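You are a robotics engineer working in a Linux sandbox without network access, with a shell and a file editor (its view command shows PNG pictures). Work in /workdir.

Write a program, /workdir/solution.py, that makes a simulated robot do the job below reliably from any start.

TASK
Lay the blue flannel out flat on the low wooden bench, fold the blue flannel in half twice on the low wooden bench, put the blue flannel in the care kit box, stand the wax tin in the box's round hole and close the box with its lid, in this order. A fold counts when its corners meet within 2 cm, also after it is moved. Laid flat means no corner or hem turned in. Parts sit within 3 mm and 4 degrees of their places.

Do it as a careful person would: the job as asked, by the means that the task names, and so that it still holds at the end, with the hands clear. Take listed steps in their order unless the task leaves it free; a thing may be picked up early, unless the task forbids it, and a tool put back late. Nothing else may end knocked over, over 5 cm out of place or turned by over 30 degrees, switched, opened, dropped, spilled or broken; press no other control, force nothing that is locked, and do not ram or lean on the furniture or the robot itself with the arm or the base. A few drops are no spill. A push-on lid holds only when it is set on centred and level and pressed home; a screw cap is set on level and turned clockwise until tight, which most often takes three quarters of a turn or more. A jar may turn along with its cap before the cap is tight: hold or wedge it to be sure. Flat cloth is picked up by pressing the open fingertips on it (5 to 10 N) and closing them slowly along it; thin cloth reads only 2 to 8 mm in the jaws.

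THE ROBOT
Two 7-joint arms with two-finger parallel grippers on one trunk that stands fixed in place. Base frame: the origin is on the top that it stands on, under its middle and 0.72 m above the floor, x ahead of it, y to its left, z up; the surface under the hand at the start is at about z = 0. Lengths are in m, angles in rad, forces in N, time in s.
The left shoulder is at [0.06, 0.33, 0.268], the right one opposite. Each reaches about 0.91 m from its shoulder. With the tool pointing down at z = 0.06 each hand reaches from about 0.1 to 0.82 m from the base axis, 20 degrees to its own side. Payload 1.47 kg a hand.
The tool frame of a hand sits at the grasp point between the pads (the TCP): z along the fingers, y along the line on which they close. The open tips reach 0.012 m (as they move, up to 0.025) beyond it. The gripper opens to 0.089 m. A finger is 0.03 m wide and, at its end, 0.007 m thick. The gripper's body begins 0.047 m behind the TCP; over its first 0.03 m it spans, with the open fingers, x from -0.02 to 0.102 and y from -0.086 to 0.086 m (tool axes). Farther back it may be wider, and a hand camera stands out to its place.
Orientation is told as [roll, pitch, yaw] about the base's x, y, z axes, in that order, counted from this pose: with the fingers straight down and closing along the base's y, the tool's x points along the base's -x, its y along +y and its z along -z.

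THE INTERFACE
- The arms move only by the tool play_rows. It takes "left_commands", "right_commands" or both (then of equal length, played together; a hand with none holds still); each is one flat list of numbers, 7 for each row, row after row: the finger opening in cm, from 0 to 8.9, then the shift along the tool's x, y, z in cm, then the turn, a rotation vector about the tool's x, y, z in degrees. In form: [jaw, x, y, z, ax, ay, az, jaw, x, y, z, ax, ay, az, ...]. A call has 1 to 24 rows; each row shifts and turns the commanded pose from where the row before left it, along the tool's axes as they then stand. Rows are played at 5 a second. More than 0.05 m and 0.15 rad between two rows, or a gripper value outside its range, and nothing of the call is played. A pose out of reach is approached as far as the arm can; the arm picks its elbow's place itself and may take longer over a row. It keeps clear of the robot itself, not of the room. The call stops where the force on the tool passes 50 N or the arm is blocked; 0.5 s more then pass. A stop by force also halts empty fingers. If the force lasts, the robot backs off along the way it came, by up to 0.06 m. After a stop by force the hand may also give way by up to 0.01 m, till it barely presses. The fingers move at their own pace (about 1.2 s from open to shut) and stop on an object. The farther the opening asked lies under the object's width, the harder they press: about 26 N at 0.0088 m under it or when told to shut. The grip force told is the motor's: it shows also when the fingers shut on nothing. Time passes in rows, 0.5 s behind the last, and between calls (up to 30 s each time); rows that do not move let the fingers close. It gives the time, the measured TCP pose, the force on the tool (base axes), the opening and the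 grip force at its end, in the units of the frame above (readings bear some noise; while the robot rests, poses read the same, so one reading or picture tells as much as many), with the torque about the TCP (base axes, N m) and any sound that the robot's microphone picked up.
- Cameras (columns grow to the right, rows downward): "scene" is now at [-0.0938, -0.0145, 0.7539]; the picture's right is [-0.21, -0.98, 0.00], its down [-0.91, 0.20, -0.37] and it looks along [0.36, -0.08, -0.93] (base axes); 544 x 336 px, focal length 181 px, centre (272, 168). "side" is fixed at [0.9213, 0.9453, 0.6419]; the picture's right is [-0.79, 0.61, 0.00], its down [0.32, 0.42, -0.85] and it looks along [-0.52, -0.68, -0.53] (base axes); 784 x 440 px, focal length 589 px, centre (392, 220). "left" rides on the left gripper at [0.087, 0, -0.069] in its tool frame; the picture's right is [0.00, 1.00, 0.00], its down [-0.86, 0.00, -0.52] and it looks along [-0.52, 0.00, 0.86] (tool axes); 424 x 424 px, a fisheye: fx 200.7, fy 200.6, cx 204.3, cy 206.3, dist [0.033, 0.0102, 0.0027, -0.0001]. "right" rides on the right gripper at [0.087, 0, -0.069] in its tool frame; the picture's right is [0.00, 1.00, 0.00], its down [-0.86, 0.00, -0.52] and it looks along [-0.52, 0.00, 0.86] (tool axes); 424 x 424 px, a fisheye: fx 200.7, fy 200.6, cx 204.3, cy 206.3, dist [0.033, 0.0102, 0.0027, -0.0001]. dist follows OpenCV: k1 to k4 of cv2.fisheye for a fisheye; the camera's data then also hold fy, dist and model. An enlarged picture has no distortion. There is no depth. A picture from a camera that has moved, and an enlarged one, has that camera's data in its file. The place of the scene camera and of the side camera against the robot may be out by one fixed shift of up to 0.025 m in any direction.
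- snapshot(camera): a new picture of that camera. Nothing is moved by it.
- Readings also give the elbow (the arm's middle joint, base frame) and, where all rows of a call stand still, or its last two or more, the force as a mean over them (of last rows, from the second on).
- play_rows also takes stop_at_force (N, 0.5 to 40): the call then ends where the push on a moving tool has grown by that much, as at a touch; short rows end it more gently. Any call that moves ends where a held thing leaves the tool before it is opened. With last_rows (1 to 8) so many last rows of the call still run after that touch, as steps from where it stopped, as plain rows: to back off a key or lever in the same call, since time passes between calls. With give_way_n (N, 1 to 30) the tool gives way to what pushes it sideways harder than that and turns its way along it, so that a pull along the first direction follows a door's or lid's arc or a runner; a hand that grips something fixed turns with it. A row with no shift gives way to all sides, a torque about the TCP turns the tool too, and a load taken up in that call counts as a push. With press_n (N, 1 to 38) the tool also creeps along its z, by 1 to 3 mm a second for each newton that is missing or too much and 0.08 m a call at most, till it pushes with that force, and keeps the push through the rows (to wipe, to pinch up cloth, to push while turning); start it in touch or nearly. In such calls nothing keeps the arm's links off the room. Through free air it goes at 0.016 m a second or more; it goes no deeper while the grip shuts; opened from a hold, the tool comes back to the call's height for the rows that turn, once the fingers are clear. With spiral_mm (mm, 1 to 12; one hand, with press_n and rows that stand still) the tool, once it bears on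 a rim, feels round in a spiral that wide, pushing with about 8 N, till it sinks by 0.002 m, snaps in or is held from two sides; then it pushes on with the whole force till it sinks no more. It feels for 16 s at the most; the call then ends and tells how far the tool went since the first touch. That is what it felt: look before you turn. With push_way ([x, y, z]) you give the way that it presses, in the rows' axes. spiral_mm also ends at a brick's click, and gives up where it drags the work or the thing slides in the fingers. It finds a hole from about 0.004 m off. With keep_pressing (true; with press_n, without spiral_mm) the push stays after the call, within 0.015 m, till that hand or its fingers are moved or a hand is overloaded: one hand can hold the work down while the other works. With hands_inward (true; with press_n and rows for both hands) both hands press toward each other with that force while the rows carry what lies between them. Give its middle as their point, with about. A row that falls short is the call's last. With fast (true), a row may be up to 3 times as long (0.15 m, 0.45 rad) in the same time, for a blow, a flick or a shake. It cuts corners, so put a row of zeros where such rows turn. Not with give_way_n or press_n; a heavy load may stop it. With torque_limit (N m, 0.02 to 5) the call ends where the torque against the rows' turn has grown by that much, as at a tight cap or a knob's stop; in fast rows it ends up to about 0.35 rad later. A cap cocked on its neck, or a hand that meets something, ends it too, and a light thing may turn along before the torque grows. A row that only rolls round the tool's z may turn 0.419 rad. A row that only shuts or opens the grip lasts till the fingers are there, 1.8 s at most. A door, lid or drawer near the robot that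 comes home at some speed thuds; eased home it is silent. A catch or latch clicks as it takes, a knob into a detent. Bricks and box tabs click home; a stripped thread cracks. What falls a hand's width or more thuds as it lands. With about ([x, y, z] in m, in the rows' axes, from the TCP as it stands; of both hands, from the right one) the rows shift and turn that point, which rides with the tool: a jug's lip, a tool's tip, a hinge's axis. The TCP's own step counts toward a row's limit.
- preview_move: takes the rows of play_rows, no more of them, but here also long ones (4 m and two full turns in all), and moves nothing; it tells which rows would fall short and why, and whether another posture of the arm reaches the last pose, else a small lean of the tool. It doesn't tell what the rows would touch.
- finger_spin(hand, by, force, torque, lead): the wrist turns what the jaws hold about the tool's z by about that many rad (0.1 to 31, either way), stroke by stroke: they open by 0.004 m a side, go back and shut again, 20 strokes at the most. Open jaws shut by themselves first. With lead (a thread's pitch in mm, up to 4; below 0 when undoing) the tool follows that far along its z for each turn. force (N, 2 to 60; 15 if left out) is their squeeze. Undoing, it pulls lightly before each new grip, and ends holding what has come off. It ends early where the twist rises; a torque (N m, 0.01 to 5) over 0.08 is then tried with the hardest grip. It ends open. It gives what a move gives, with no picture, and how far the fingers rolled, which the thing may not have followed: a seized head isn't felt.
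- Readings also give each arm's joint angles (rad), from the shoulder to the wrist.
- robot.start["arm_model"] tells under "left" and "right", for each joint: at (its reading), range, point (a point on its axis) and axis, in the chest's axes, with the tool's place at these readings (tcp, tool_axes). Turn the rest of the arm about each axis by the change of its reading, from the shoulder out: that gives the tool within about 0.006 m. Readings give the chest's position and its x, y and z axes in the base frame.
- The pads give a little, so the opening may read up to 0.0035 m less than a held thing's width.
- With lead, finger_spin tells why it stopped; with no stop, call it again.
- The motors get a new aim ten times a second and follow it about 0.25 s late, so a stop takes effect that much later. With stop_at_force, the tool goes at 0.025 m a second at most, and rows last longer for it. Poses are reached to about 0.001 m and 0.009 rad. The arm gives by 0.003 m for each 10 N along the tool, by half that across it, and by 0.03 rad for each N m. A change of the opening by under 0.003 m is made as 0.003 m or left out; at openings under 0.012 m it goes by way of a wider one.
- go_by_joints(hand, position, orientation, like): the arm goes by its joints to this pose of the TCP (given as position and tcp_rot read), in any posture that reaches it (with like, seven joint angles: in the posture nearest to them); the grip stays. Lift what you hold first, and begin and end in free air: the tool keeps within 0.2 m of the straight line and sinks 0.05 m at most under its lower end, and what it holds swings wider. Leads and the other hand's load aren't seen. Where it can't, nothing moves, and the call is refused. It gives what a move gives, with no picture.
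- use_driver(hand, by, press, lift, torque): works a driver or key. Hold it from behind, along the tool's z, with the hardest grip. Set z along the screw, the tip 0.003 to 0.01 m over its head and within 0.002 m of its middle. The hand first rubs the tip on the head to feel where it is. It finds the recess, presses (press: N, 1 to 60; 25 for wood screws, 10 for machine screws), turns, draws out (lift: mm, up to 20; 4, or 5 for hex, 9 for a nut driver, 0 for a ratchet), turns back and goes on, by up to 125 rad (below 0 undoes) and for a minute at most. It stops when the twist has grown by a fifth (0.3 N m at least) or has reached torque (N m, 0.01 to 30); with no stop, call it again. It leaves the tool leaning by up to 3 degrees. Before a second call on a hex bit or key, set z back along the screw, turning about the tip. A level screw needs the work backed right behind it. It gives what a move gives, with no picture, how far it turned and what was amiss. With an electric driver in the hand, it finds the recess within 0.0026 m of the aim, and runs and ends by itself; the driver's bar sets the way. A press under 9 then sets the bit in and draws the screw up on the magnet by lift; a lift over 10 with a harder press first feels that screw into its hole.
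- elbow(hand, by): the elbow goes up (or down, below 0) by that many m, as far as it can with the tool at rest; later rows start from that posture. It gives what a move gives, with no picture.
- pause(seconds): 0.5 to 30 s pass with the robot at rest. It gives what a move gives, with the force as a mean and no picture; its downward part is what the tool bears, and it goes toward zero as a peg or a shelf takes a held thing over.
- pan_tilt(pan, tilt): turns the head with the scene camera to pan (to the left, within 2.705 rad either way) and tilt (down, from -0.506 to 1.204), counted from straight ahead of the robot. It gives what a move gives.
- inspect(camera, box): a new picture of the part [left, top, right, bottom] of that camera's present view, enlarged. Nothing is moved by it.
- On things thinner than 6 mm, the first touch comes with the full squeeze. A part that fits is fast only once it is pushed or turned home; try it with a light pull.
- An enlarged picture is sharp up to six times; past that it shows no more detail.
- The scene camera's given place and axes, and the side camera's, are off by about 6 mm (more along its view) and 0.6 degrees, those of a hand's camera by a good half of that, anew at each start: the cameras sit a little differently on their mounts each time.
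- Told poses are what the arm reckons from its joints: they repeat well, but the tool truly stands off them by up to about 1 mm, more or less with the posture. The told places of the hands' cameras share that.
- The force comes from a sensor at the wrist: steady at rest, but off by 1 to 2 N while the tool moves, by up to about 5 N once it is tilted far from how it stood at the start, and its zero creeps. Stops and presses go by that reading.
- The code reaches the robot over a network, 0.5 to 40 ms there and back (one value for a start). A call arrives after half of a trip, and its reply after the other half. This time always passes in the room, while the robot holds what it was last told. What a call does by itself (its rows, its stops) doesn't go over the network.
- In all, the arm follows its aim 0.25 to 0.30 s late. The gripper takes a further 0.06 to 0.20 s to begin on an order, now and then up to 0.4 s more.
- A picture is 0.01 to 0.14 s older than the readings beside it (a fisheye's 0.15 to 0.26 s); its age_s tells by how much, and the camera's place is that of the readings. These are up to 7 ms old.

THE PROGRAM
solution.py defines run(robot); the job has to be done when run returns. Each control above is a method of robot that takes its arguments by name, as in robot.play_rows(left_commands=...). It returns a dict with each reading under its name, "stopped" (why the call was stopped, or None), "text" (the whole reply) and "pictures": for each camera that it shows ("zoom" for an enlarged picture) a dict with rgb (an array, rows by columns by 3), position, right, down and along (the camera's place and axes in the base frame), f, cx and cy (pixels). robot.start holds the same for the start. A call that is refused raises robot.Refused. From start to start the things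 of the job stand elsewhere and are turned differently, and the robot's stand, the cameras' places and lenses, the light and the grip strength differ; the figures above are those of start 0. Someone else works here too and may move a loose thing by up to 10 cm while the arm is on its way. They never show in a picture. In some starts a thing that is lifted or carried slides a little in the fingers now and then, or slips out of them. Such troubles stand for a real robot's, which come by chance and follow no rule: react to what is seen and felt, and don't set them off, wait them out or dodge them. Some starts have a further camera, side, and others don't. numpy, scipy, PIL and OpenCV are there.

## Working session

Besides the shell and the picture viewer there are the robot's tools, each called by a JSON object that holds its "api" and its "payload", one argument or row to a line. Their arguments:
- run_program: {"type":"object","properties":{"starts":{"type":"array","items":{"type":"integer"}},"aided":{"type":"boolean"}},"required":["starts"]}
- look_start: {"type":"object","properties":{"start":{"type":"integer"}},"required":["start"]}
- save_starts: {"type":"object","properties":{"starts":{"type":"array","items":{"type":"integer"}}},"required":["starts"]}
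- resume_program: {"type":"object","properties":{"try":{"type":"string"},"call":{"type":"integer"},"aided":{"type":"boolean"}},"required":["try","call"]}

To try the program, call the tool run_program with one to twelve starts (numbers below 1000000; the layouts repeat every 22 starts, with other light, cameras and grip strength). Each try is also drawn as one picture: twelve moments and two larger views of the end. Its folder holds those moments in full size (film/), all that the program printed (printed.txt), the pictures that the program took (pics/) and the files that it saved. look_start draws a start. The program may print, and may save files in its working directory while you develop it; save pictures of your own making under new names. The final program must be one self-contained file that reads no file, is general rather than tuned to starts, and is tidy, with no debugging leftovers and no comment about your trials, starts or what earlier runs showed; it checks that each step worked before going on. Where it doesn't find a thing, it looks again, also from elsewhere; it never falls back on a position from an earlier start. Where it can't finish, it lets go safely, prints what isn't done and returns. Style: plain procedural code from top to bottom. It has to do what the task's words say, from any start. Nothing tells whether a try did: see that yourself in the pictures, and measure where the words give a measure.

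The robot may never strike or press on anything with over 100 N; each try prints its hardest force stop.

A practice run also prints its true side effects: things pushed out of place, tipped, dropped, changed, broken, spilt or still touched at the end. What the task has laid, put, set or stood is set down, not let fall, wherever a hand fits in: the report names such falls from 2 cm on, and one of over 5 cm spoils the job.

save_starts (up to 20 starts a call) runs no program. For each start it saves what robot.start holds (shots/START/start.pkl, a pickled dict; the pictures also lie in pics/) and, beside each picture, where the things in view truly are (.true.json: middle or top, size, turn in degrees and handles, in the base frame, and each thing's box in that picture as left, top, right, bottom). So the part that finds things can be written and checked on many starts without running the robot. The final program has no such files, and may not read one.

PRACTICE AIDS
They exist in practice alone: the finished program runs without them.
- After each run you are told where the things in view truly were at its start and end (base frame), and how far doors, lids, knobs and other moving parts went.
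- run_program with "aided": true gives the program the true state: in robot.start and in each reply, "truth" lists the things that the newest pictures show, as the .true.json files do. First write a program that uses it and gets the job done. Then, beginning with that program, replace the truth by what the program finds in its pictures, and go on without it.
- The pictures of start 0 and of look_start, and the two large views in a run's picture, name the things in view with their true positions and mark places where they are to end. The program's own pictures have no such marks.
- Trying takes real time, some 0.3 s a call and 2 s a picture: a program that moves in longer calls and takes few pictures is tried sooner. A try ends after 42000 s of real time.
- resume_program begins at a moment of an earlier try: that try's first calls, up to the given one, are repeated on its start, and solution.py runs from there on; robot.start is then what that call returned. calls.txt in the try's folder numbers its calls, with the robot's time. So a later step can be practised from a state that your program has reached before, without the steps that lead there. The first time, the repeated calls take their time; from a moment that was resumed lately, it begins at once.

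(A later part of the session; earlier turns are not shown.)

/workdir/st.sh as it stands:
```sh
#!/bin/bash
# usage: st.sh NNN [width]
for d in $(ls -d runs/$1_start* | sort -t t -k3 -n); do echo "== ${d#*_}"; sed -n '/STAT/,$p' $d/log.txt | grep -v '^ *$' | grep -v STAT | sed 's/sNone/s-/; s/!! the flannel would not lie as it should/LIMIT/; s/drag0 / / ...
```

```bash
cd /workdir; cat src/motion.py
```

```text
# ---------------------------------------------------------------- moving
# A pose is [x, y, z, yaw, lean x, lean y, opening]: the place of the shut fingertips, the unwrapped turn about the
# vertical, a lean as a level rotation vector, and the finger opening.

STILL = np.array([0.003, 0.003, 0.003, 0.02, 0.02, 0.02])


def call(name, **arguments):
    try:
        reply = getattr(ROBOT["robot"], name)(**arguments)
    except ROBOT["robot"].Refused as refusal:
        raise Trouble("refused: %s" % refusal)
    ROBOT.update(reply)
    note_call(name)
    return reply


def other(hand):
    return HANDS[hand == "left"]


def heading(angle):
    return np.stack([np.cos(angle), np.sin(angle)], -1)


def angle_of(v):
    return np.arctan2(v[..., 1], v[..., 0])


def wrap(angle, period=2 * np.pi):
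    return (angle + period / 2) % period - period / 2


def left_of(v):
    return np.stack([-v[..., 1], v[..., 0]], -1)


def pose(xy, z, yaw, jaw, toward=(0.0, 0.0)):
    """toward: the level direction that the wrist leans to, as long as the lean in rad."""
    xy, toward = np.asarray(xy, float), np.asarray(toward)
    return np.stack(np.broadcast_arrays(xy[..., 0], xy[..., 1], z, yaw, -toward[..., 1], toward[..., 0], jaw), -1)


def toward_of(p):
    return -left_of(p[..., 4:6])


def tool_axes(p):
    return (Rot.from_rotvec([p[4], p[5], 0]) * Rot.from_euler("z", p[3])).as_matrix() @ FINGERS_DOWN


def pose_of(tip, axes, about, jaw):
    """The pose of fingertips with these tool axes, its yaw within half a turn of about."""
    lean = np.cross([0, 0, 1.0], -axes[:, 2])
    lean = unit(lean) * np.arctan2(np.linalg.norm(lean), -axes[2, 2])
    upright = Rot.from_rotvec(-lean).as_matrix() @ axes @ FINGERS_DOWN
    return np.r_[tip, about + wrap(angle_of(upright[:2, 0]) - about), lean[:2], jaw]


def measured(hand):
    axes = Rot.from_euler("xyz", ROBOT[hand + "_tcp_rot"]).as_matrix() @ FINGERS_DOWN
    tip = np.array(ROBOT[hand + "_position"]) + TIP * axes[:, 2]
    wrist = ROBOT[hand + "_joint angles"][6] * (1 if hand == "left" else -1)
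    return pose_of(tip, axes, angle_of(tip[:2] - SHOULDER[hand]) - np.pi + wrist, JAW[hand])


def width(hand):
    return ROBOT[hand + "_grip_width"]


def holds(hand):
    return JAW[hand] == 0 and width(hand) > 0.0008


def must(stopped):
    if stopped:
        raise Trouble(stopped)


def changed(p, xy=None, z=None, yaw=None, jaw=None, toward=None):
    return pose(p[:2] if xy is None else xy, p[2] if z is None else z, p[3] if yaw is None else yaw,
                p[6] if jaw is None else jaw, toward_of(p) if toward is None else toward)


def play(tracks, **options):
    """Plays rows of poses, one list for each hand that moves."""
    rows = {}
    for hand, track in tracks.items():
        track = [measured(hand)] + list(track)
        axes = [tool_axes(p) for p in track]
        tcp = [p[:3] - TIP * a[:, 2] for p, a in zip(track, axes)]
        rows[hand] = [[np.clip(track[k + 1][6], 0, OPEN) * 100, *(axes[k].T @ (tcp[k + 1] - tcp[k]) * 100),
                       *Rot.from_matrix(axes[k].T @ axes[k + 1]).as_rotvec(degrees=True)] for k in range(len(track) - 1)]
    for first in range(0, len(rows[hand]), 24):
        part = {hand: np.round(r[first:first + 24], 4) for hand, r in rows.items()}
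        reply = call("play_rows", **{hand + "_commands": r.ravel().tolist() for hand, r in part.items()}, **options)
        JAW.update({hand: r[-1, 0] / 100 for hand, r in part.items()})
        if reply["stopped"]:
            log("stopped", reply["stopped"])
            return reply["stopped"]
    for hand, track in tracks.items():
        if np.linalg.norm((measured(hand) - track[-1])[:3]) > 0.012 and "press_n" not in options:
            log("fell short", hand, track[-1], reply["text"])
            return "the %s hand fell short" % hand
    return None


def move(paths, step=0.04, turn=0.13, jaw_step=1.0, rest=0, **options):
    """Moves one hand or both through the given poses in straight lines; tells why it was stopped, if it was."""
    paths = {hand: np.vstack([measured(hand), path]) for hand, path in paths.items()}
    tracks = {hand: [] for hand in paths}
    steps = np.broadcast_to(step, len(next(iter(paths.values()))) - 1)
    for k, length in enumerate(steps):
        count = 1
        for path in paths.values():
            d = path[k + 1] - path[k]
            count = max(count, np.linalg.norm(d[:3]) / length, np.linalg.norm(d[3:6]) / turn, abs(d[6]) / jaw_step)
        count = int(np.ceil(count - 1e-6))
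        for hand, path in paths.items():
            tracks[hand] += list(np.linspace(path[k], path[k + 1], count + 1)[1:])
    return play({hand: track + track[-1:] * rest for hand, track in tracks.items()}, **options)


def segment_gap(a, b, c, d):
    """Distance between the segments ab and cd; below zero where they cross."""
    def to_segment(p, s, t):
        along = np.clip(((p - s) * (t - s)).sum(-1) / (((t - s) ** 2).sum(-1) + 1e-12), 0, 1)
        return np.linalg.norm(p - s - along[..., None] * (t - s), axis=-1)
    gap = np.minimum(np.minimum(to_segment(a, c, d), to_segment(b, c, d)), np.minimum(to_segment(c, a, b), to_segment(d, a, b)))
    crossing = (cross(b - a, c - a) * cross(b - a, d - a) < 0) & (cross(d - c, a - c) * cross(d - c, b - c) < 0)
    return np.where(crossing, -gap, gap)


def reach_room(hand, xy, leaning=0.0):
    """How far inside its working range a hand is at this place: upright, or reaching that much farther by leaning."""
    out, from_other = (np.linalg.norm(xy - SHOULDER[side], axis=-1) for side in (hand, other(hand)))
    return np.min([0.71 + leaning - out, out - 0.25, from_other + leaning / 2 - 0.19, np.linalg.norm(xy, axis=-1) - 0.16], 0)


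def pair_room(left, right):
    apart = segment_gap(SHOULDER["left"], left, SHOULDER["right"], right) - 0.10
    return np.minimum(np.minimum(reach_room("left", left), reach_room("right", right)), apart)


def hand_balls(hand, p):
    """Balls that enclose a hand and its forearm: centres and radii."""
    linkage = 0.025 + p[6] / 2
    local = np.array([[0, 0, -0.015, 0.02], [0, linkage, -0.06, 0.02], [0, -linkage, -0.06, 0.02], [0, 0.02, -0.1, 0.04],
                      [0, -0.02, -0.1, 0.04], [0, 0.02, -0.14, 0.04], [0, -0.02, -0.14, 0.04], [0, 0, -0.2, 0.047], [0, 0, -0.26, 0.05],
                      [0.094, 0, -0.11, 0.025], [0.06, 0, -0.135, 0.015], [-0.036, 0, -0.125, 0.023]])
    centres = p[:3] + local[:, :3] @ tool_axes(p).T
    back = np.r_[SHOULDER[hand], 0.55] - centres[8]
    forearm = centres[8] + np.outer([0.076, 0.15, 0.22, 0.29], unit(back))
    return np.vstack([centres, forearm]), np.r_[local[:, 3], [0.058] * 4]


def hands_gap(left, right):
    (a, ra), (b, rb) = hand_balls("left", left), hand_balls("right", right)
    return (np.linalg.norm(a[:, None] - b[None], axis=-1) - ra[:, None] - rb[None]).min()


def way_gap(left, right):
    """The least gap between the hands along two paths that are followed together."""
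    return min(hands_gap(a, b) for k in range(len(left) - 1)
               for a, b in zip(np.linspace(left[k], left[k + 1], 9), np.linspace(right[k], right[k + 1], 9)))


def wrist_turn(hand, p):
    """About how far the last joint is turned from its middle in a pose."""
    out = p[..., :2] - SHOULDER[hand]
    return p[..., 3] - angle_of(out) + np.pi - 1.6 * cross(out, toward_of(p)) / np.linalg.norm(out, axis=-1)


def wrist_room(hand, path):
    """How far the wrist stays from the ends of its turn along a path."""
    return 3.05 - np.abs(wrist_turn(hand, np.asarray(path))).max()


def leaned(hand, p):
    """The pose with the wrist leaned as far as it has to be: toward a shoulder that is far off, away from the other arm's."""
    out, from_other = p[:2] - SHOULDER[hand], p[:2] - SHOULDER[other(hand)]
    short = np.linalg.norm(out) - (0.056 + np.sqrt(0.649**2 - (p[2] + 0.004) ** 2))
    for way, lean in ((-unit(out), min(short / 0.24, 0.6)), (unit(from_other), min(5 * (0.21 - np.linalg.norm(from_other)), 0.3))):
        if lean > 0:
            p = changed(p, toward=toward_of(p) + way * max(lean - toward_of(p) @ way, 0))
    return p


def within_reach(hand, p):
    wrist = p[:3] - 0.325 * tool_axes(p)[:, 2]
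    return np.hypot(np.linalg.norm(wrist[:2] - SHOULDER[hand]) - 0.076, wrist[2] - 0.321) < 0.645


def turned(path, by):
    return np.asarray(path) + [0, 0, 0, by, 0, 0, 0]


def best_turn(hand, path, period=np.pi):
    """The path with the hand turned by whole periods so that the wrist has room and least to turn."""
    now = measured(hand)[3]
    choices = [turned(path, k * period) for k in range(-8, 9)]
    return min(choices, key=lambda c: abs(np.atleast_2d(c)[0, 3] - now) - 30 * min(wrist_room(hand, c) - 0.4, 0))


def best_turns(paths):
    """As best_turn for two hands, which also have to keep clear of each other; None where they can't. A hand that holds
    something stays turned as it is."""
    choices = {hand: [c for c in (turned(paths[hand], k * np.pi) for k in ([0] if holds(hand) else range(-5, 6))) if wrist_room(hand, c) > 0.1]
               for hand in HANDS}
    best, least = None, np.inf
    for left, right in product(choices["left"], choices["right"]):
        gap = way_gap(left, right)
        cost = -300 * min(gap - 0.025, 0) + sum(abs(c[0, 3] - measured(hand)[3]) - 20 * min(wrist_room(hand, c) - 0.4, 0)
                                                for hand, c in zip(HANDS, (left, right)))
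        if gap > 0.004 and cost < least:
            best, least = {"left": left, "right": right}, cost
    return best


def within_turn(hand, xy, yaw):
    toward = angle_of(xy - SHOULDER[hand])
    return np.clip(yaw, toward - 5.6, toward - 0.65)


def parked(hand):
    xy, now = SHOULDER[hand] + 0.33 * heading(-0.6 if hand == "right" else 0.45), measured(hand)
    return pose(xy, 0.2, within_turn(hand, xy, now[3]), now[6])


def arc(hand, start, end):
    """About the poses that a hand passes when its joints turn evenly from one pose to the other."""
    path, out = np.linspace(start, end, 12), np.array([start[:2], end[:2]]) - SHOULDER[hand]
    path[:, :2] = SHOULDER[hand] + np.linspace(*np.linalg.norm(out, axis=1), 12)[:, None] * heading(np.linspace(*angle_of(out), 12))
    return path


def go(hand, p):
    """Brings a hand to a pose by its joints, with the elbow above the line from the shoulder to the hand."""
    if (np.abs(p - measured(hand))[:6] < STILL).all() and abs(ROBOT[hand + "_joint angles"][2]) < 0.2:
        return
    axes, out, sign = tool_axes(p), angle_of(p[:2] - SHOULDER[hand]), -1 if hand == "left" else 1
    try:
        stopped = call("go_by_joints", hand=hand, position=(p[:3] - TIP * axes[:, 2]).tolist(),
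                       orientation=Rot.from_matrix(axes @ FINGERS_DOWN).as_euler("xyz").tolist(),
                       like=[sign * out, 0.1, 0, 2.1, 0, 0.9, sign * (out - p[3] - np.pi)])["stopped"]
    except Trouble as refusal:
        log("refused", hand, p, refusal)
        STAT.append("refused")
        stopped = move({hand: arc(hand, measured(hand), changed(p, jaw=JAW[hand]))[1:]})
    if stopped:
        raise Trouble("the %s hand was stopped on its way: %s" % (hand, stopped))


def route_gap(route):
    """The least gap between the hands when they go to these poses one after the other."""
    at, least = {hand: measured(hand) for hand in HANDS}, np.inf
    for hand, goal in route:
        for at[hand] in arc(hand, at[hand], goal)[1:]:
            least = min(least, hands_gap(at["left"], at["right"]))
    return least


def travel(goals):
    """Brings hands to new poses, well above the bench and clear of each other. An empty hand that has no goal steps aside."""
    goals = {**{hand: parked(hand) for hand in HANDS if not holds(hand)}, **goals}
    legs, aside = list(goals.items()), [(hand, parked(hand)) for hand in goals]
    routes = [before + after for before in ([], aside[:1], aside[1:], aside, aside[::-1]) for after in (legs, legs[::-1])]
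    now = {hand: measured(hand) for hand in HANDS}
    last = hands_gap(*({**now, **goals}[hand] for hand in HANDS))
    route = max(routes, key=lambda route: min(route_gap(route), 0.03, last - 0.002))
    if route_gap(route) < min(0.0, hands_gap(now["left"], now["right"]) - 0.002):
        raise Trouble("the hands would meet")
    for hand, goal in route:
        go(hand, goal)


def picture(camera, box=None):
    reply = call("snapshot", camera=camera) if box is None else call("inspect", camera=camera, box=[int(v) for v in box])
    pic = dict(reply["pictures"][camera if box is None else "zoom"], camera=camera)
    note_picture(pic)
    return pic


def enlarged(pic, points):
    """A new, enlarged picture of the part of a camera's present view that holds these points."""
    uv = project(pic, points)
    size = np.clip(np.ptp(uv, axis=0).max(), 72, 420)
    corner = np.clip((uv.min(0) + uv.max(0) - size) / 2, 0, 423 - size)
    return picture(pic["camera"], [*corner, *(corner.astype(int) + int(size))])


def look_pose(hand, xy, height, yaw, ahead=None, aside=0.0):
    """The pose that holds the hand's camera at this height with the place that far ahead of it and to its left, or as near
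    to that as the robot's own body allows."""
    ahead = 0.13 * height if ahead is None else ahead
    xy = xy + (0.087 - ahead) * heading(yaw) - aside * left_of(heading(yaw))
    for post, least in ((np.zeros(2), 0.17), (SHOULDER[other(hand)], 0.23), (SHOULDER[hand], 0.25)):
        xy = post + unit(xy - post) * max(np.linalg.norm(xy - post), least)
    return leaned(hand, pose(xy, height - 0.094, within_turn(hand, xy, yaw), OPEN))


def look_from(hand, p):
    travel({hand: p})
    play({hand: [changed(measured(hand), jaw=OPEN)]})
    return picture(hand)


def look_down(xy, height, yaw=None, **offsets):
    """A picture from the left hand above a place."""
    xy = np.asarray(xy, float)[:2]
    yaw = within_turn("left", xy, measured("left")[3] if yaw is None else yaw)
    return look_from("left", look_pose("left", xy, height, yaw, **offsets))
```

```bash
cd /workdir; ./st.sh 069 250
```

```text
== start110
 29s s- a0.28 [ 60 109] o0.28 z56: (l2* r3) tease l2(60,26):70 
 57s s- a0.35 [ 96 105] o0.37 z50: (l2* r3) (60,56)z-0.6 l2.7 (60,60)z-0.2 r2.7 span257 
 126s s- a0.96 D23/15 [278 284 285 286] o0.97 z14: hem0 299 lx:41/rx:41 
 147s s0 a0.98 D14/12 [287 288 293 293] o0.98 z9: diag 13 in45 pull8.4 
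 166s s0 a1.00 D4/3 [289 294 294 295] o1.00 z10: diag 13 in45 pull5.4 
 186s s0 a1.00 D-0/-2 [289 293 294 296] o1.00 z10: way-81 turn-37 tip0.35 l2.7/r2.7 sym-131,-131,123,132 l2.7/r2.7 
 226s s1 a0.52 [ 5 10] o0.52 z11: hem l axis8 bite44 
      l step3.0 z-2.0 out-0.11 side0.15 r step3.0 z-1.7 out0.13 side-0.02 
      l step3.6 z-1.8 out0.00 side0.10 r step2.6 z-1.3 out0.07 side-0.04 
    pressed w51.1/50.7 top11 0(-5 -3 z1) 1(-300 -6 z1) 2(-302 -3 z1) 3(-7 -1 z11) l3.1/r5.1 
    taken w3.1/5.1 top29 0(-9 -2 z1) 1(-259 -9 z2) 2(-260 -6 z15) 3(-12 0 z11) 
    lifted w3.1/5.1 top48 0(-9 -2 z1) 1(-255 -7 z22) 2(-256 -4 z35) 3(-12 0 z11) 
    over w3.1/5.1 top127 0(-9 -2 z1) 1(-108 -4 z101) 2(-108 -1 z114) 3(-12 0 z11) 
    down w3.1/5.1 top41 0(-14 -5 z1) 1(-9 -5 z14) 2(-10 -2 z27) 3(-13 -2 z2) 
 260s s- a0.30 [55] o0.30 z24: L180 0(-20 -1 z1) 1(6 -2 z18) 2(34 1 z11) 3(-20 1 z4) !! the flannel doesn't lie neatly
== start111
 31s s- a0.29 [102 116] o0.29 z60: (l2* r3)drag38 tease r3(60,30):54 
 65s s- a0.36 [ 88 121 157 188] o0.36 z59: (l2* r3) (60,54)z-0.4 l2.4 (60,60)z0.2 r3.2 span251 
 131s s- a0.98 D20/18 [279 287 288 292] o0.96 z10: hem0 297 lx:40/rx:40 
 154s s0 a0.99 D20/20 [288 288 293 294] o1.00 z7: diag 13 in45 pull11.1 
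 173s s0 a0.99 D-2/-2 [287 290 293 293] o0.98 z8: way-75 turn-30 tip0.35 l2.7/r2.7 sym-129,-128,127,130 l2.7/r2.7 
 213s s1 a0.51 [4 4] o0.51 z10: hem l axis15 bite30 
      l step3.0 z0.4 out-0.03 side-0.00 r step3.0 z0.3 out0.08 side-0.05 
      l step3.2 z0.5 out0.12 side0.09 r step2.8 z0.8 out0.22 side-0.09 
      l step2.9 z0.9 out0.14 side0.10 r step2.1 z0.6 out0.11 side0.00 
      l step2.5 z0.6 out0.10 side0.07 r step1.7 z0.4 out0.13 side-0.07 
    pressed w35.9/36.5 top10 0(-0 0 z1) 1(-296 -4 z1) 2(-298 -1 z2) 3(-3 2 z2) l4.9/r1.9 
    taken w4.9/1.9 top18 0(-1 0 z1) 1(-271 -5 z1) 2(-272 -0 z5) 3(-4 3 z2) 
    lifted w4.9/1.9 top38 0(-1 0 z1) 1(-268 -2 z19) 2(-268 2 z24) 3(-4 3 z2) 
    over w4.9/1.9 top116 0(-1 0 z1) 1(-114 -3 z97) 2(-113 3 z103) 3(-4 3 z2) 
    down w4.9/1.9 top28 0(-7 1 z1) 1(-9 -3 z10) 2(-9 2 z15) 3(-10 2 z2) 
 247s s2 a0.29 [35] o0.29 z20: L167 0(-13 -1 z1) 1(9 -1 z16) 2(19 2 z10) 3(-15 0 z2) l9.7 
    scooped w9.7 top27 0(-13 -2 z1) 1(9 -0 z16) 2(19 3 z10) 3(-15 -0 z2) 
    lifted w3.5 top57 0(-12 -2 z1) 1(6 -0 z17) 2(20 3 z10) 3(-14 -1 z2) 
 274s s3 a0.28 [33] o0.28 z29: L166 0(-11 -2 z6) 1(-0 0 z24) 2(20 4 z15) 3(-10 -3 z8)
== start113
 30s s- a0.30 [ 97 108] o0.29 z58: (l2* r3)drag35 tease l2(60,28):70 tease r3(60,16):70 share0.62 
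 63s s- a0.34 [118 119] o0.33 z57: (lx r1*)drag458 tease r1(22,24):70 
 96s s- a0.39 [120 144 164 211] o0.39 z56: (l2* r3) (24,46)z-0.2 l3.1 (60,44)z0.8 r3.1 span245 
 174s s- a0.93 D29/28 [265 278 289 294] o0.92 z15: hem0 268 lx:42/rx:42 
 197s s- a0.97 D30/28 [268 292 293 296] o0.96 z15: hem1 271 lx:42/rx:33 
 218s s0 a0.99 D26/25 [285 286 294 295] o0.96 z8: diag 13 in45 pull12.5 LIMIT
== start114
 29s s- a0.30 [101 109] o0.30 z57: (l2* r3) tease l2(60,50):70 
 57s s- a0.38 [107 113] o0.38 z47: (l2* r3) (60,60)z0.5 l2.7 (60,60)z0.0 r2.7 span257 
 128s s- a0.98 D20/15 [279 283 286 289] o0.97 z15: hem0 304 lx:40/rx:40 
 150s s0 a1.00 D19/19 [286 287 292 294] o1.00 z7: diag 13 in45 pull10.6 
 170s s0 a1.00 D-1/-1 [286 293 294 294] o0.98 z8: way-75 turn-30 tip0.35 l3.2/r2.7 sym-131,-130,125,129 l2.7/r2.7 
 210s s1 a0.52 [2 6] o0.52 z11: hem l axis14 bite30 
      l step3.0 z0.8 out0.02 side-0.00 r step3.0 z0.2 out0.03 side-0.04 
    pressed w36.5/35.9 top10 0(-3 -0 z1) 1(-298 -7 z1) 2(-299 -2 z1) 3(-3 -0 z3) l6.5/r2.7 
    taken w6.5/2.7 top18 0(-7 -1 z1) 1(-275 -9 z1) 2(-274 -4 z3) 3(-8 -1 z3) 
    lifted w5.1/1.9 top35 0(-6 -1 z1) 1(-271 -7 z19) 2(-271 -0 z21) 3(-7 -1 z3) 
    over w5.1/1.9 top114 0(-5 -2 z1) 1(-114 -9 z98) 2(-114 -1 z101) 3(-6 -2 z3) 
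    down w5.1/1.9 top29 0(-4 -2 z1) 1(-9 -7 z12) 2(-8 -1 z15) 3(-5 -1 z1) 
 242s s- a0.30 [49] o0.30 z18: L176 0(-19 2 z1) 1(12 -11 z12) 2(28 4 z11) 3(-21 4 z2) !! the flannel doesn't lie neatly
== start117
 32s s- a0.28 [ 73 106] o0.28 z55: (l2* r3) tease l2(60,26):70 
 59s s- a0.35 [ 87 106] o0.36 z51: (l2* r3) (60,36)z0.4 l2.4 (60,60)z0.2 r2.8 span250 
 124s s- a0.93 D30/20 [265 274 286 293] o0.92 z28: hem0 290 lx:52/rx:52 refused 
 151s s- a1.00 D34/23 [284 286 288 292] o0.98 z11: diag 13 in45 pull11.8 
 171s s- a0.99 D10/-0 [282 286 290 291] o0.97 z11: hem1 291 lx:30/r0:30 
 190s s- a0.99 D17/7 [279 284 291 295] o0.97 z12: hem2 293 lx:29/rx:29 
 212s s- a0.99 D-1/-8 [275 291 293 296] o0.98 z10: hem1 293 lx:29/r0:29 LIMIT
== start119
 31s s- a0.30 [ 95 109] o0.30 z62: (l2* r3)drag25 tease l2(38,30):70 
 59s s- a0.36 [106 108] o0.36 z47: (l2* r3) (60,56)z0.3 l2.4 (60,60)z-0.4 r2.4 span257 
 117s s- a0.98 D21/18 [274 285 287 294] o0.97 z14: hem0 302 lx:27/rx:43 
 142s s0 a0.99 D23/22 [286 287 294 295] o0.98 z7: diag 13 in45 pull11.5 
 164s s0 a0.99 D-1/-2 [287 293 293 294] o0.98 z8: way-71 turn-30 tip0.35 l2.9/r2.9 sym-130,-129,126,130 l2.9/r2.9 
 203s s1 a0.52 [2 4] o0.52 z12: hem l axis19 bite44 
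      l step3.0 z-1.1 out0.09 side0.10 r step3.0 z-2.0 out-0.05 side-0.08 
      l step2.8 z-0.9 out-0.02 side0.05 r step3.3 z-1.7 out0.18 side0.03 
      l step3.0 z-0.9 out0.15 side0.08 r step2.7 z-1.6 out0.24 side-0.09 
      l step2.5 z-0.8 out0.07 side0.10 r step1.9 z-1.8 out0.12 side0.11 
    pressed w50.4/50.8 top11 0(-2 1 z1) 1(-298 -5 z1) 2(-296 1 z1) 3(-3 1 z3) l6.4/r4.8 
    taken w6.4/4.8 top21 0(-4 2 z1) 1(-269 -5 z0) 2(-260 -0 z1) 3(-6 2 z3) 
    lifted w5.9/4.8 top37 0(-2 2 z1) 1(-264 -5 z6) 2(-255 -3 z31) 3(-4 2 z3) 
    over w4.8/4.8 top117 0(-3 2 z1) 1(-115 -6 z82) 2(-109 -4 z110) 3(-4 2 z3) 
    down w4.8/4.8 top31 0(-5 2 z1) 1(-23 -6 z11) 2(-8 -4 z24) 3(-7 4 z1) 
 241s s- a0.30 [54] o0.30 z18: L175 0(-24 -0 z1) 1(20 1 z9) 2(29 -0 z8) 3(-25 0 z2) !! the flannel doesn't lie neatly
== start120
 28s s- a0.33 [ 96 108] o0.32 z53: (l2 r3*) tease l2(42,38):70 tease r3(60,46):70 share0.50 
 66s s- a0.35 [111 115] o0.35 z49: (l2* r3) (32,44)z-1.4 l3.1 (60,46)z-0.1 r2.7 span262 
 138s s- a0.88 [219 286 291 294] o0.86 z31: hem0 303 lx:24/rx:63 
 166s s- a0.98 D16/20 [272 292 294 295] o0.96 z17: hem1 296 lx:27/rx:27 
 187s s0 a1.01 D8/9 [290 292 295 296] o0.99 z8: diag 13 in45 pull7.4 
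 210s s0 a1.01 D-1/-1 [290 293 294 294] o0.99 z7: way-85 turn-37 tip0.35 l4.7/r2.7 sym-129,-129,130,132 l2.3/r2.7 
 251s s1 a0.52 [2 3] o0.51 z11: hem l axis5 bite30 
      l step3.0 z-0.0 out-0.02 side0.10 r step3.0 z0.5 out0.11 side-0.05 
      l step3.2 z-0.0 out0.07 side0.07 r step2.7 z0.7 out0.16 side0.03 
      l step3.1 z0.4 out0.12 side-0.02 r step2.2 z0.7 out0.12 side-0.04 
      l step2.7 z0.0 out0.04 side0.03 r step1.8 z0.7 out-0.01 side0.11 
    pressed w36.3/35.9 top10 0(-2 1 z1) 1(-296 1 z1) 2(-296 2 z2) 3(-3 1 z3) l2.0/r3.5 
    taken w2.0/3.5 top21 0(-3 1 z1) 1(-271 -3 z1) 2(-271 -5 z14) 3(-4 1 z3) 
    lifted w2.0/1.6 top35 0(-3 1 z1) 1(-294 -8 z1) 2(-268 -2 z33) 3(-4 1 z3) 
      l step3.0 z-0.0 out-0.01 side0.07 
    pressed w36.7/1.6 top22 0(-3 1 z1) 1(-296 -6 z1) 2(-298 -8 z6) 3(-4 1 z3) l2.3 
    taken w2.3/1.6 top28 0(-5 4 z1) 1(-274 -6 z9) 2(-276 -7 z25) 3(-7 4 z3) 
    lifted w2.3/1.6 top47 0(-5 4 z1) 1(-268 -4 z28) 2(-268 -4 z44) 3(-7 4 z3) 
      l step3.0 z-0.1 out-0.03 side0.04 
      l step3.2 z0.2 out0.11 side0.07 
      l step2.9 z0.1 out0.09 side0.09 
      l step2.7 z0.2 out0.10 side0.11 
    pressed w36.3/1.6 top22 0(-5 4 z1) 1(-295 -5 z2) 2(-301 -8 z4) 3(-7 4 z3) l1.6 
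    taken w1.6/1.6 top29 0(-6 5 z1) 1(-272 -4 z1) 2(-274 -8 z29) 3(-8 5 z3) 
    lifted w1.6/1.6 top49 0(-6 5 z1) 1(-296 -3 z3) 2(-268 -6 z49) 3(-8 5 z3) !! the fingers got a poor bite 
 338s s1 a0.52 [3 7] o0.51 z13: hem l axis4 bite30 
      l step3.0 z-0.1 out-0.02 side0.12 r step3.0 z0.6 out0.10 side-0.02 
      l step3.2 z-0.0 out0.02 side0.07 r step2.7 z0.3 out0.15 side-0.04 
      l step3.2 z0.3 out0.09 side-0.05 r step2.3 z0.5 out0.19 side-0.14 
      l step3.0 z0.2 out0.11 side-0.04 r step1.6 z0.3 out0.05 side0.05 
    pressed w35.9/36.3 top14 0(-1 1 z1) 1(-293 -7 z1) 2(-298 -11 z4) 3(-3 2 z3) l2.3/r4.7 
    taken w2.3/4.7 top29 0(-2 2 z1) 1(-270 -9 z9) 2(-272 -12 z24) 3(-5 3 z3) 
    lifted w2.3/4.3 top46 0(-1 2 z1) 1(-267 -7 z28) 2(-267 -10 z44) 3(-4 4 z3) 
      l step3.0 z-0.3 out-0.05 side0.06 
      l step3.3 z-0.1 out0.09 side0.05 
      l step3.0 z-0.1 out0.08 side0.04 
      l step2.8 z0.4 out0.16 side-0.07 
    pressed w36.3/4.3 top31 0(-1 3 z1) 1(-291 -12 z5) 2(-288 -14 z24) 3(-4 4 z2) l5.9 
    taken w5.9/4.3 top31 0(-1 3 z1) 1(-271 -9 z15) 2(-272 -10 z29) 3(-5 5 z2) 
    lifted w2.3/4.3 top50 0(-1 3 z1) 1(-266 -9 z34) 2(-266 -10 z48) 3(-5 5 z2) 
      l step3.0 z-0.1 out-0.02 side0.10 
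      l step3.2 z0.2 out0.03 side0.04 
    pressed w36.3/4.3 top32 0(-1 3 z1) 1(-295 -14 z5) 2(-289 -15 z25) 3(-5 5 z2) l3.9 
    taken w3.9/4.3 top33 0(-2 4 z1) 1(-272 -15 z13) 2(-275 -13 z30) 3(-8 6 z2) 
    lifted w2.3/4.3 top51 0(-2 4 z1) 1(-267 -14 z33) 2(-266 -11 z49) 3(-8 6 z2) !! the fingers got a poor bite 
 432s s- a0.52 [ 7 14] o0.51 z14: !! the flannel doesn't lie neatly
== start121
 29s s- a0.31 [ 78 107] o0.30 z55: (l2* r3) tease l2(60,32):70 
 56s s- a0.38 [104 104] o0.39 z47: (l2* r3) (60,60)z0.7 l2.4 (60,60)z0.1 r2.9 span262 
 124s s- a0.97 D22/18 [279 285 286 293] o0.96 z12: hem0 301 lx:40/rx:40 
 146s s0 a1.00 D20/19 [286 290 294 296] o0.98 z7: diag 13 in45 pull10.5 
 164s s0 a1.02 D2/-1 [292 294 295 296] o1.00 z7: way-75 turn-30 tip0.35 l2.9/r2.9 sym-130,-129,130,131 l2.9/r2.9 
 204s s1 a0.53 [2 6] o0.52 z11: hem l axis16 bite30 
      l step3.0 z1.2 out-0.06 side0.05 r step3.0 z0.4 out0.03 side-0.05 
      l step3.4 z1.5 out0.11 side0.14 r step3.0 z0.8 out0.19 side-0.04 
      l step3.0 z1.6 out0.14 side0.11 r step2.4 z0.8 out0.14 side-0.07 
      l step2.6 z1.5 out0.03 side-0.03 r step2.0 z0.7 out0.15 side-0.05 
    pressed w36.4/36.0 top10 0(-4 -1 z1) 1(-297 -3 z1) 2(-299 3 z1) 3(-4 1 z2) l2.4/r1.9 
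    taken w2.4/1.9 top18 0(-4 -0 z1) 1(-277 -7 z0) 2(-272 0 z2) 3(-5 0 z2) 
    lifted w2.4/1.9 top35 0(-4 -0 z1) 1(-297 -5 z1) 2(-269 3 z20) 3(-5 0 z2) 
      l step3.0 z1.6 out-0.00 side0.06 
    pressed w36.4/1.9 top17 0(-4 -0 z1) 1(-299 -5 z1) 2(-286 -4 z2) 3(-6 1 z2) l4.3 
    taken w4.3/1.9 top19 0(-7 2 z1) 1(-276 -11 z1) 2(-275 -7 z5) 3(-8 4 z2) 
    lifted w3.6/1.9 top36 0(-7 2 z1) 1(-270 -10 z17) 2(-269 -4 z23) 3(-8 4 z2) 
    over w3.6/1.9 top115 0(-7 2 z1) 1(-114 -12 z97) 2(-112 -6 z103) 3(-8 4 z2) 
    down w4.0/1.9 top27 0(-8 3 z1) 1(-10 -13 z10) 2(-8 -8 z15) 3(-10 5 z2) 
 253s s- a0.29 [34] o0.28 z25: L172 0(-8 4 z1) 1(-4 -9 z14) 2(22 -3 z13) 3(-9 7 z2) !! the flannel doesn't lie neatly
== start122
 33s s- a0.34 [102 114] o0.34 z51: (l2 r3*) tease l2(60,32):70 tease r3(60,46):70 share0.42 
 67s s- a0.36 [114 118] o0.35 z51: (l2* r0) tease r0(44,16):69 
 102s s- a0.40 [122 148 173 218] o0.40 z50: (l2* r3) (40,32)z0.7 l10.8 (60,56)z0.3 r2.8 span259 
 164s s- a0.95 D28/35 [273 278 280 292] o0.93 z16: hem0 286 lx:45/rx:45 
 186s s0 a1.00 D19/21 [288 289 294 296] o0.98 z7: diag 13 in45 pull11.2 
 206s s0 a1.02 D1/1 [292 294 296 296] o1.00 z6: diag 13 in45 pull4.8 LIMIT
== start123
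 29s s- a0.29 [ 97 117] o0.28 z55: (l2* r3)drag38 tease l2(60,24):70 tease r3(60,44):70 share0.64 
 62s s- a0.37 [111 124 143 208] o0.36 z56: (l2* r3) (52,50)z0.0 l2.8 (60,60)z0.1 r2.5 span267 
 129s s- a0.96 D21/14 [277 286 290 294] o0.96 z15: hem0 304 lx:41/rx:41 
 150s s0 a1.00 D20/19 [288 289 293 295] o0.98 z7: diag 13 in45 pull10.7 
 169s s0 a1.00 D1/-2 [289 293 293 294] o0.99 z6: way-76 turn-30 tip0.35 l2.8/r2.8 sym-129,-128,129,132 l2.8/r2.8 
 210s s1 a0.53 [1 6] o0.52 z12: hem l axis15 bite44 
      l step3.0 z-0.7 out0.01 side-0.01 r step3.0 z-1.4 out0.02 side-0.04 
    pressed w50.7/50.7 top12 0(-2 1 z1) 1(-297 -2 z1) 2(-300 3 z1) 3(-3 2 z2) l8.1/r6.4 
    taken w8.1/6.4 top22 0(-6 2 z1) 1(-265 -4 z3) 2(-265 3 z7) 3(-7 3 z2) 
    lifted w4.5/6.4 top38 0(-3 2 z1) 1(-256 -1 z18) 2(-257 5 z23) 3(-4 4 z2) 
    over w4.5/6.4 top118 0(-3 2 z1) 1(-110 -5 z98) 2(-109 2 z103) 3(-4 3 z2) 
    down w4.5/6.4 top31 0(-3 3 z1) 1(-8 -5 z12) 2(-8 3 z16) 3(-5 5 z1) 
 245s s2 a0.30 [38] o0.29 z22: L170 0(-13 -0 z1) 1(6 -3 z17) 2(22 1 z13) 3(-15 3 z2) l5.9 
    scooped w5.9 top30 0(-14 -0 z1) 1(7 -3 z17) 2(22 2 z13) 3(-15 2 z2) 
    lifted w3.9 top56 0(-13 1 z1) 1(5 -4 z18) 2(22 0 z13) 3(-14 3 z2) 
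 274s s3 a0.28 [38] o0.28 z28: L168 0(-12 3 z6) 1(1 -5 z24) 2(23 -1 z16) 3(-12 3 z7)
== start126
 32s s- a0.25 [ 89 118] o0.25 z54: (l2* r3)drag63 tease l2(26,58):70 
 60s s- a0.33 [ 91 117] o0.34 z45: (l2* r3) (42,60)z0.5 l3.3 (60,58)z-0.2 r2.9 span213 
 133s s- a0.94 D14/8 [263 272 282 293] o0.93 z25: hem0 274 lx:45/rx:45 
 158s s- a0.99 D10/14 [277 287 291 294] o0.98 z14: hem1 283 lx:35/rx:35 
 180s s0 a1.00 D14/13 [291 292 295 296] o0.99 z7: diag 13 in45 pull8.7 
 200s s0 a0.99 D-1/-2 [291 291 293 295] o0.98 z7: way-75 turn-30 tip0.35 l2.9/r2.9 sym-131,-131,129,129 l2.9/r2.9 
 240s s1 a0.52 [3 4] o0.52 z11: hem l axis15 bite44 
      l step3.0 z-1.0 out-0.06 side0.02 r step3.0 z-1.3 out0.07 side-0.09 
      l step3.4 z-0.9 out0.09 side-0.06 r step2.8 z-1.3 out0.17 side0.03 
      l step3.1 z-0.9 out0.15 side-0.07 r step2.3 z-1.4 out0.15 side-0.04 
      l step2.7 z-0.8 out0.14 side-0.08 r step1.8 z-1.3 out0.12 side-0.02 
    pressed w50.4/50.4 top11 0(-4 2 z1) 1(-301 -3 z1) 2(-301 -1 z4) 3(-6 1 z3) l4.0/r4.8 
    taken w4.0/4.8 top23 0(-5 2 z1) 1(-256 -14 z4) 2(-257 -4 z4) 3(-7 2 z3) 
    lifted w4.0/4.8 top40 0(-5 2 z1) 1(-254 -11 z22) 2(-255 -0 z22) 3(-7 2 z3) 
    over w4.0/4.8 top121 0(-5 2 z1) 1(-108 -11 z101) 2(-108 -2 z102) 3(-7 2 z3) 
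    down w4.0/4.8 top34 0(-5 2 z0) 1(-8 -11 z15) 2(-9 -1 z16) 3(-8 2 z1) 
 276s s- a0.30 [60] o0.30 z21: L178 0(-22 2 z1) 1(12 -4 z6) 2(35 -1 z6) 3(-25 3 z2) !! the flannel doesn't lie neatly
== start129
 32s s- a0.29 [ 79 113] o0.30 z62: (l2* r3)drag32 (60,60)z0.2 l2.7 (60,60)z0.1 r2.7 span257 
 107s s- a0.97 D26/16 [278 282 287 291] o0.96 z15: hem0 304 lx:41/rx:41 
 129s s0 a1.00 D15/14 [286 287 294 294] o0.98 z7: diag 13 in45 pull8.9 
 148s s0 a1.01 D-1/-2 [288 294 294 296] o1.00 z7: way-81 turn-37 tip0.35 l2.7/r2.7 sym-131,-129,125,131 l2.7/r2.7 
 189s s1 a0.52 [3 5] o0.51 z13: hem l axis9 bite30 
      l step3.0 z0.8 out0.02 side0.11 r step3.0 z0.2 out-0.01 side-0.02 
    pressed w36.0/36.4 top11 0(-5 -3 z1) 1(-300 -6 z1) 2(-299 0 z8) 3(-5 -0 z2) l4.4/r3.6 
    taken w4.4/3.6 top18 0(-10 -4 z1) 1(-274 -8 z1) 2(-276 -2 z5) 3(-11 -1 z2) 
    lifted w4.4/3.6 top37 0(-10 -4 z1) 1(-270 -5 z19) 2(-270 1 z24) 3(-11 -1 z2) 
    over w4.4/3.6 top116 0(-10 -4 z1) 1(-115 -7 z98) 2(-115 -1 z103) 3(-11 -1 z2) 
    down w4.4/3.6 top30 0(-9 -4 z0) 1(-8 -8 z13) 2(-8 -2 z17) 3(-10 -1 z1) 
 222s s- a0.30 [39] o0.29 z21: L172 0(-15 -2 z1) 1(11 -3 z17) 2(20 4 z15) 3(-16 1 z2) !! the flannel doesn't lie neatly
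```

```bash
cd /workdir; ls runs | tail -40; cat seq.py
```

```text
059_start80
059_start81
059_start83
059_start84
059_start86
059_start87
060_start13
061_start13
062_start13
063_start13
064_start88
064_start89
064_start90
064_start91
064_start92
064_start93
064_start94
064_start95
064_start96
064_start97
064_start98
064_start99
065_start13
066_start13
067_start110
067_start111
068_start114
068_start115
069_start110
069_start111
069_start113
069_start114
069_start117
069_start119
069_start120
069_start121
069_start122
069_start123
069_start126
069_start129
"""seq.py rundir t0 t1 tagregex cols height : montage of pictures in a time window"""
exec(open('/workdir/dev.py').read())
import re
ims=[]
for spec in sys.argv[4:]:
    d,t0,t1=spec.split(':'); d='runs/'+d.replace('_','_start')
    for e in events(d):
        if float(t0)<=e['clock']<=float(t1) and re.fullmatch(sys.argv[1],e['tag']):
            im=cv2.imread(e['file']); im=(255*(im/255.)**0.55).astype(np.uint8) if e['tag']=='gathered' else im; H=int(sys.argv[3])
            if e['camera']=='side' and im.shape[1]>im.shape[0]*1.4: c=(im.shape[1]-int(im.shape[0]*1.4))//2; im=im[:,c:im.shape[1]-c]
            im=cv2.resize(im,(int(im.shape[1]*H/im.shape[0]),H),interpolation=cv2.INTER_AREA); ims.append(label(im,'%s %.0f %s'%(d[14:],e['clock'],e['tag'])))
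n=int(sys.argv[2]); rows=[np.hstack(ims[k:k+n]) for k in range(0,len(ims),n)]; W=max(r.shape[1] for r in rows)
cv2.imwrite('/tmp/a.png',np.vstack([np.pad(r,((0,0),(0,W-r.shape[1]),(0,0))) for r in rows])); print(len(ims))
```

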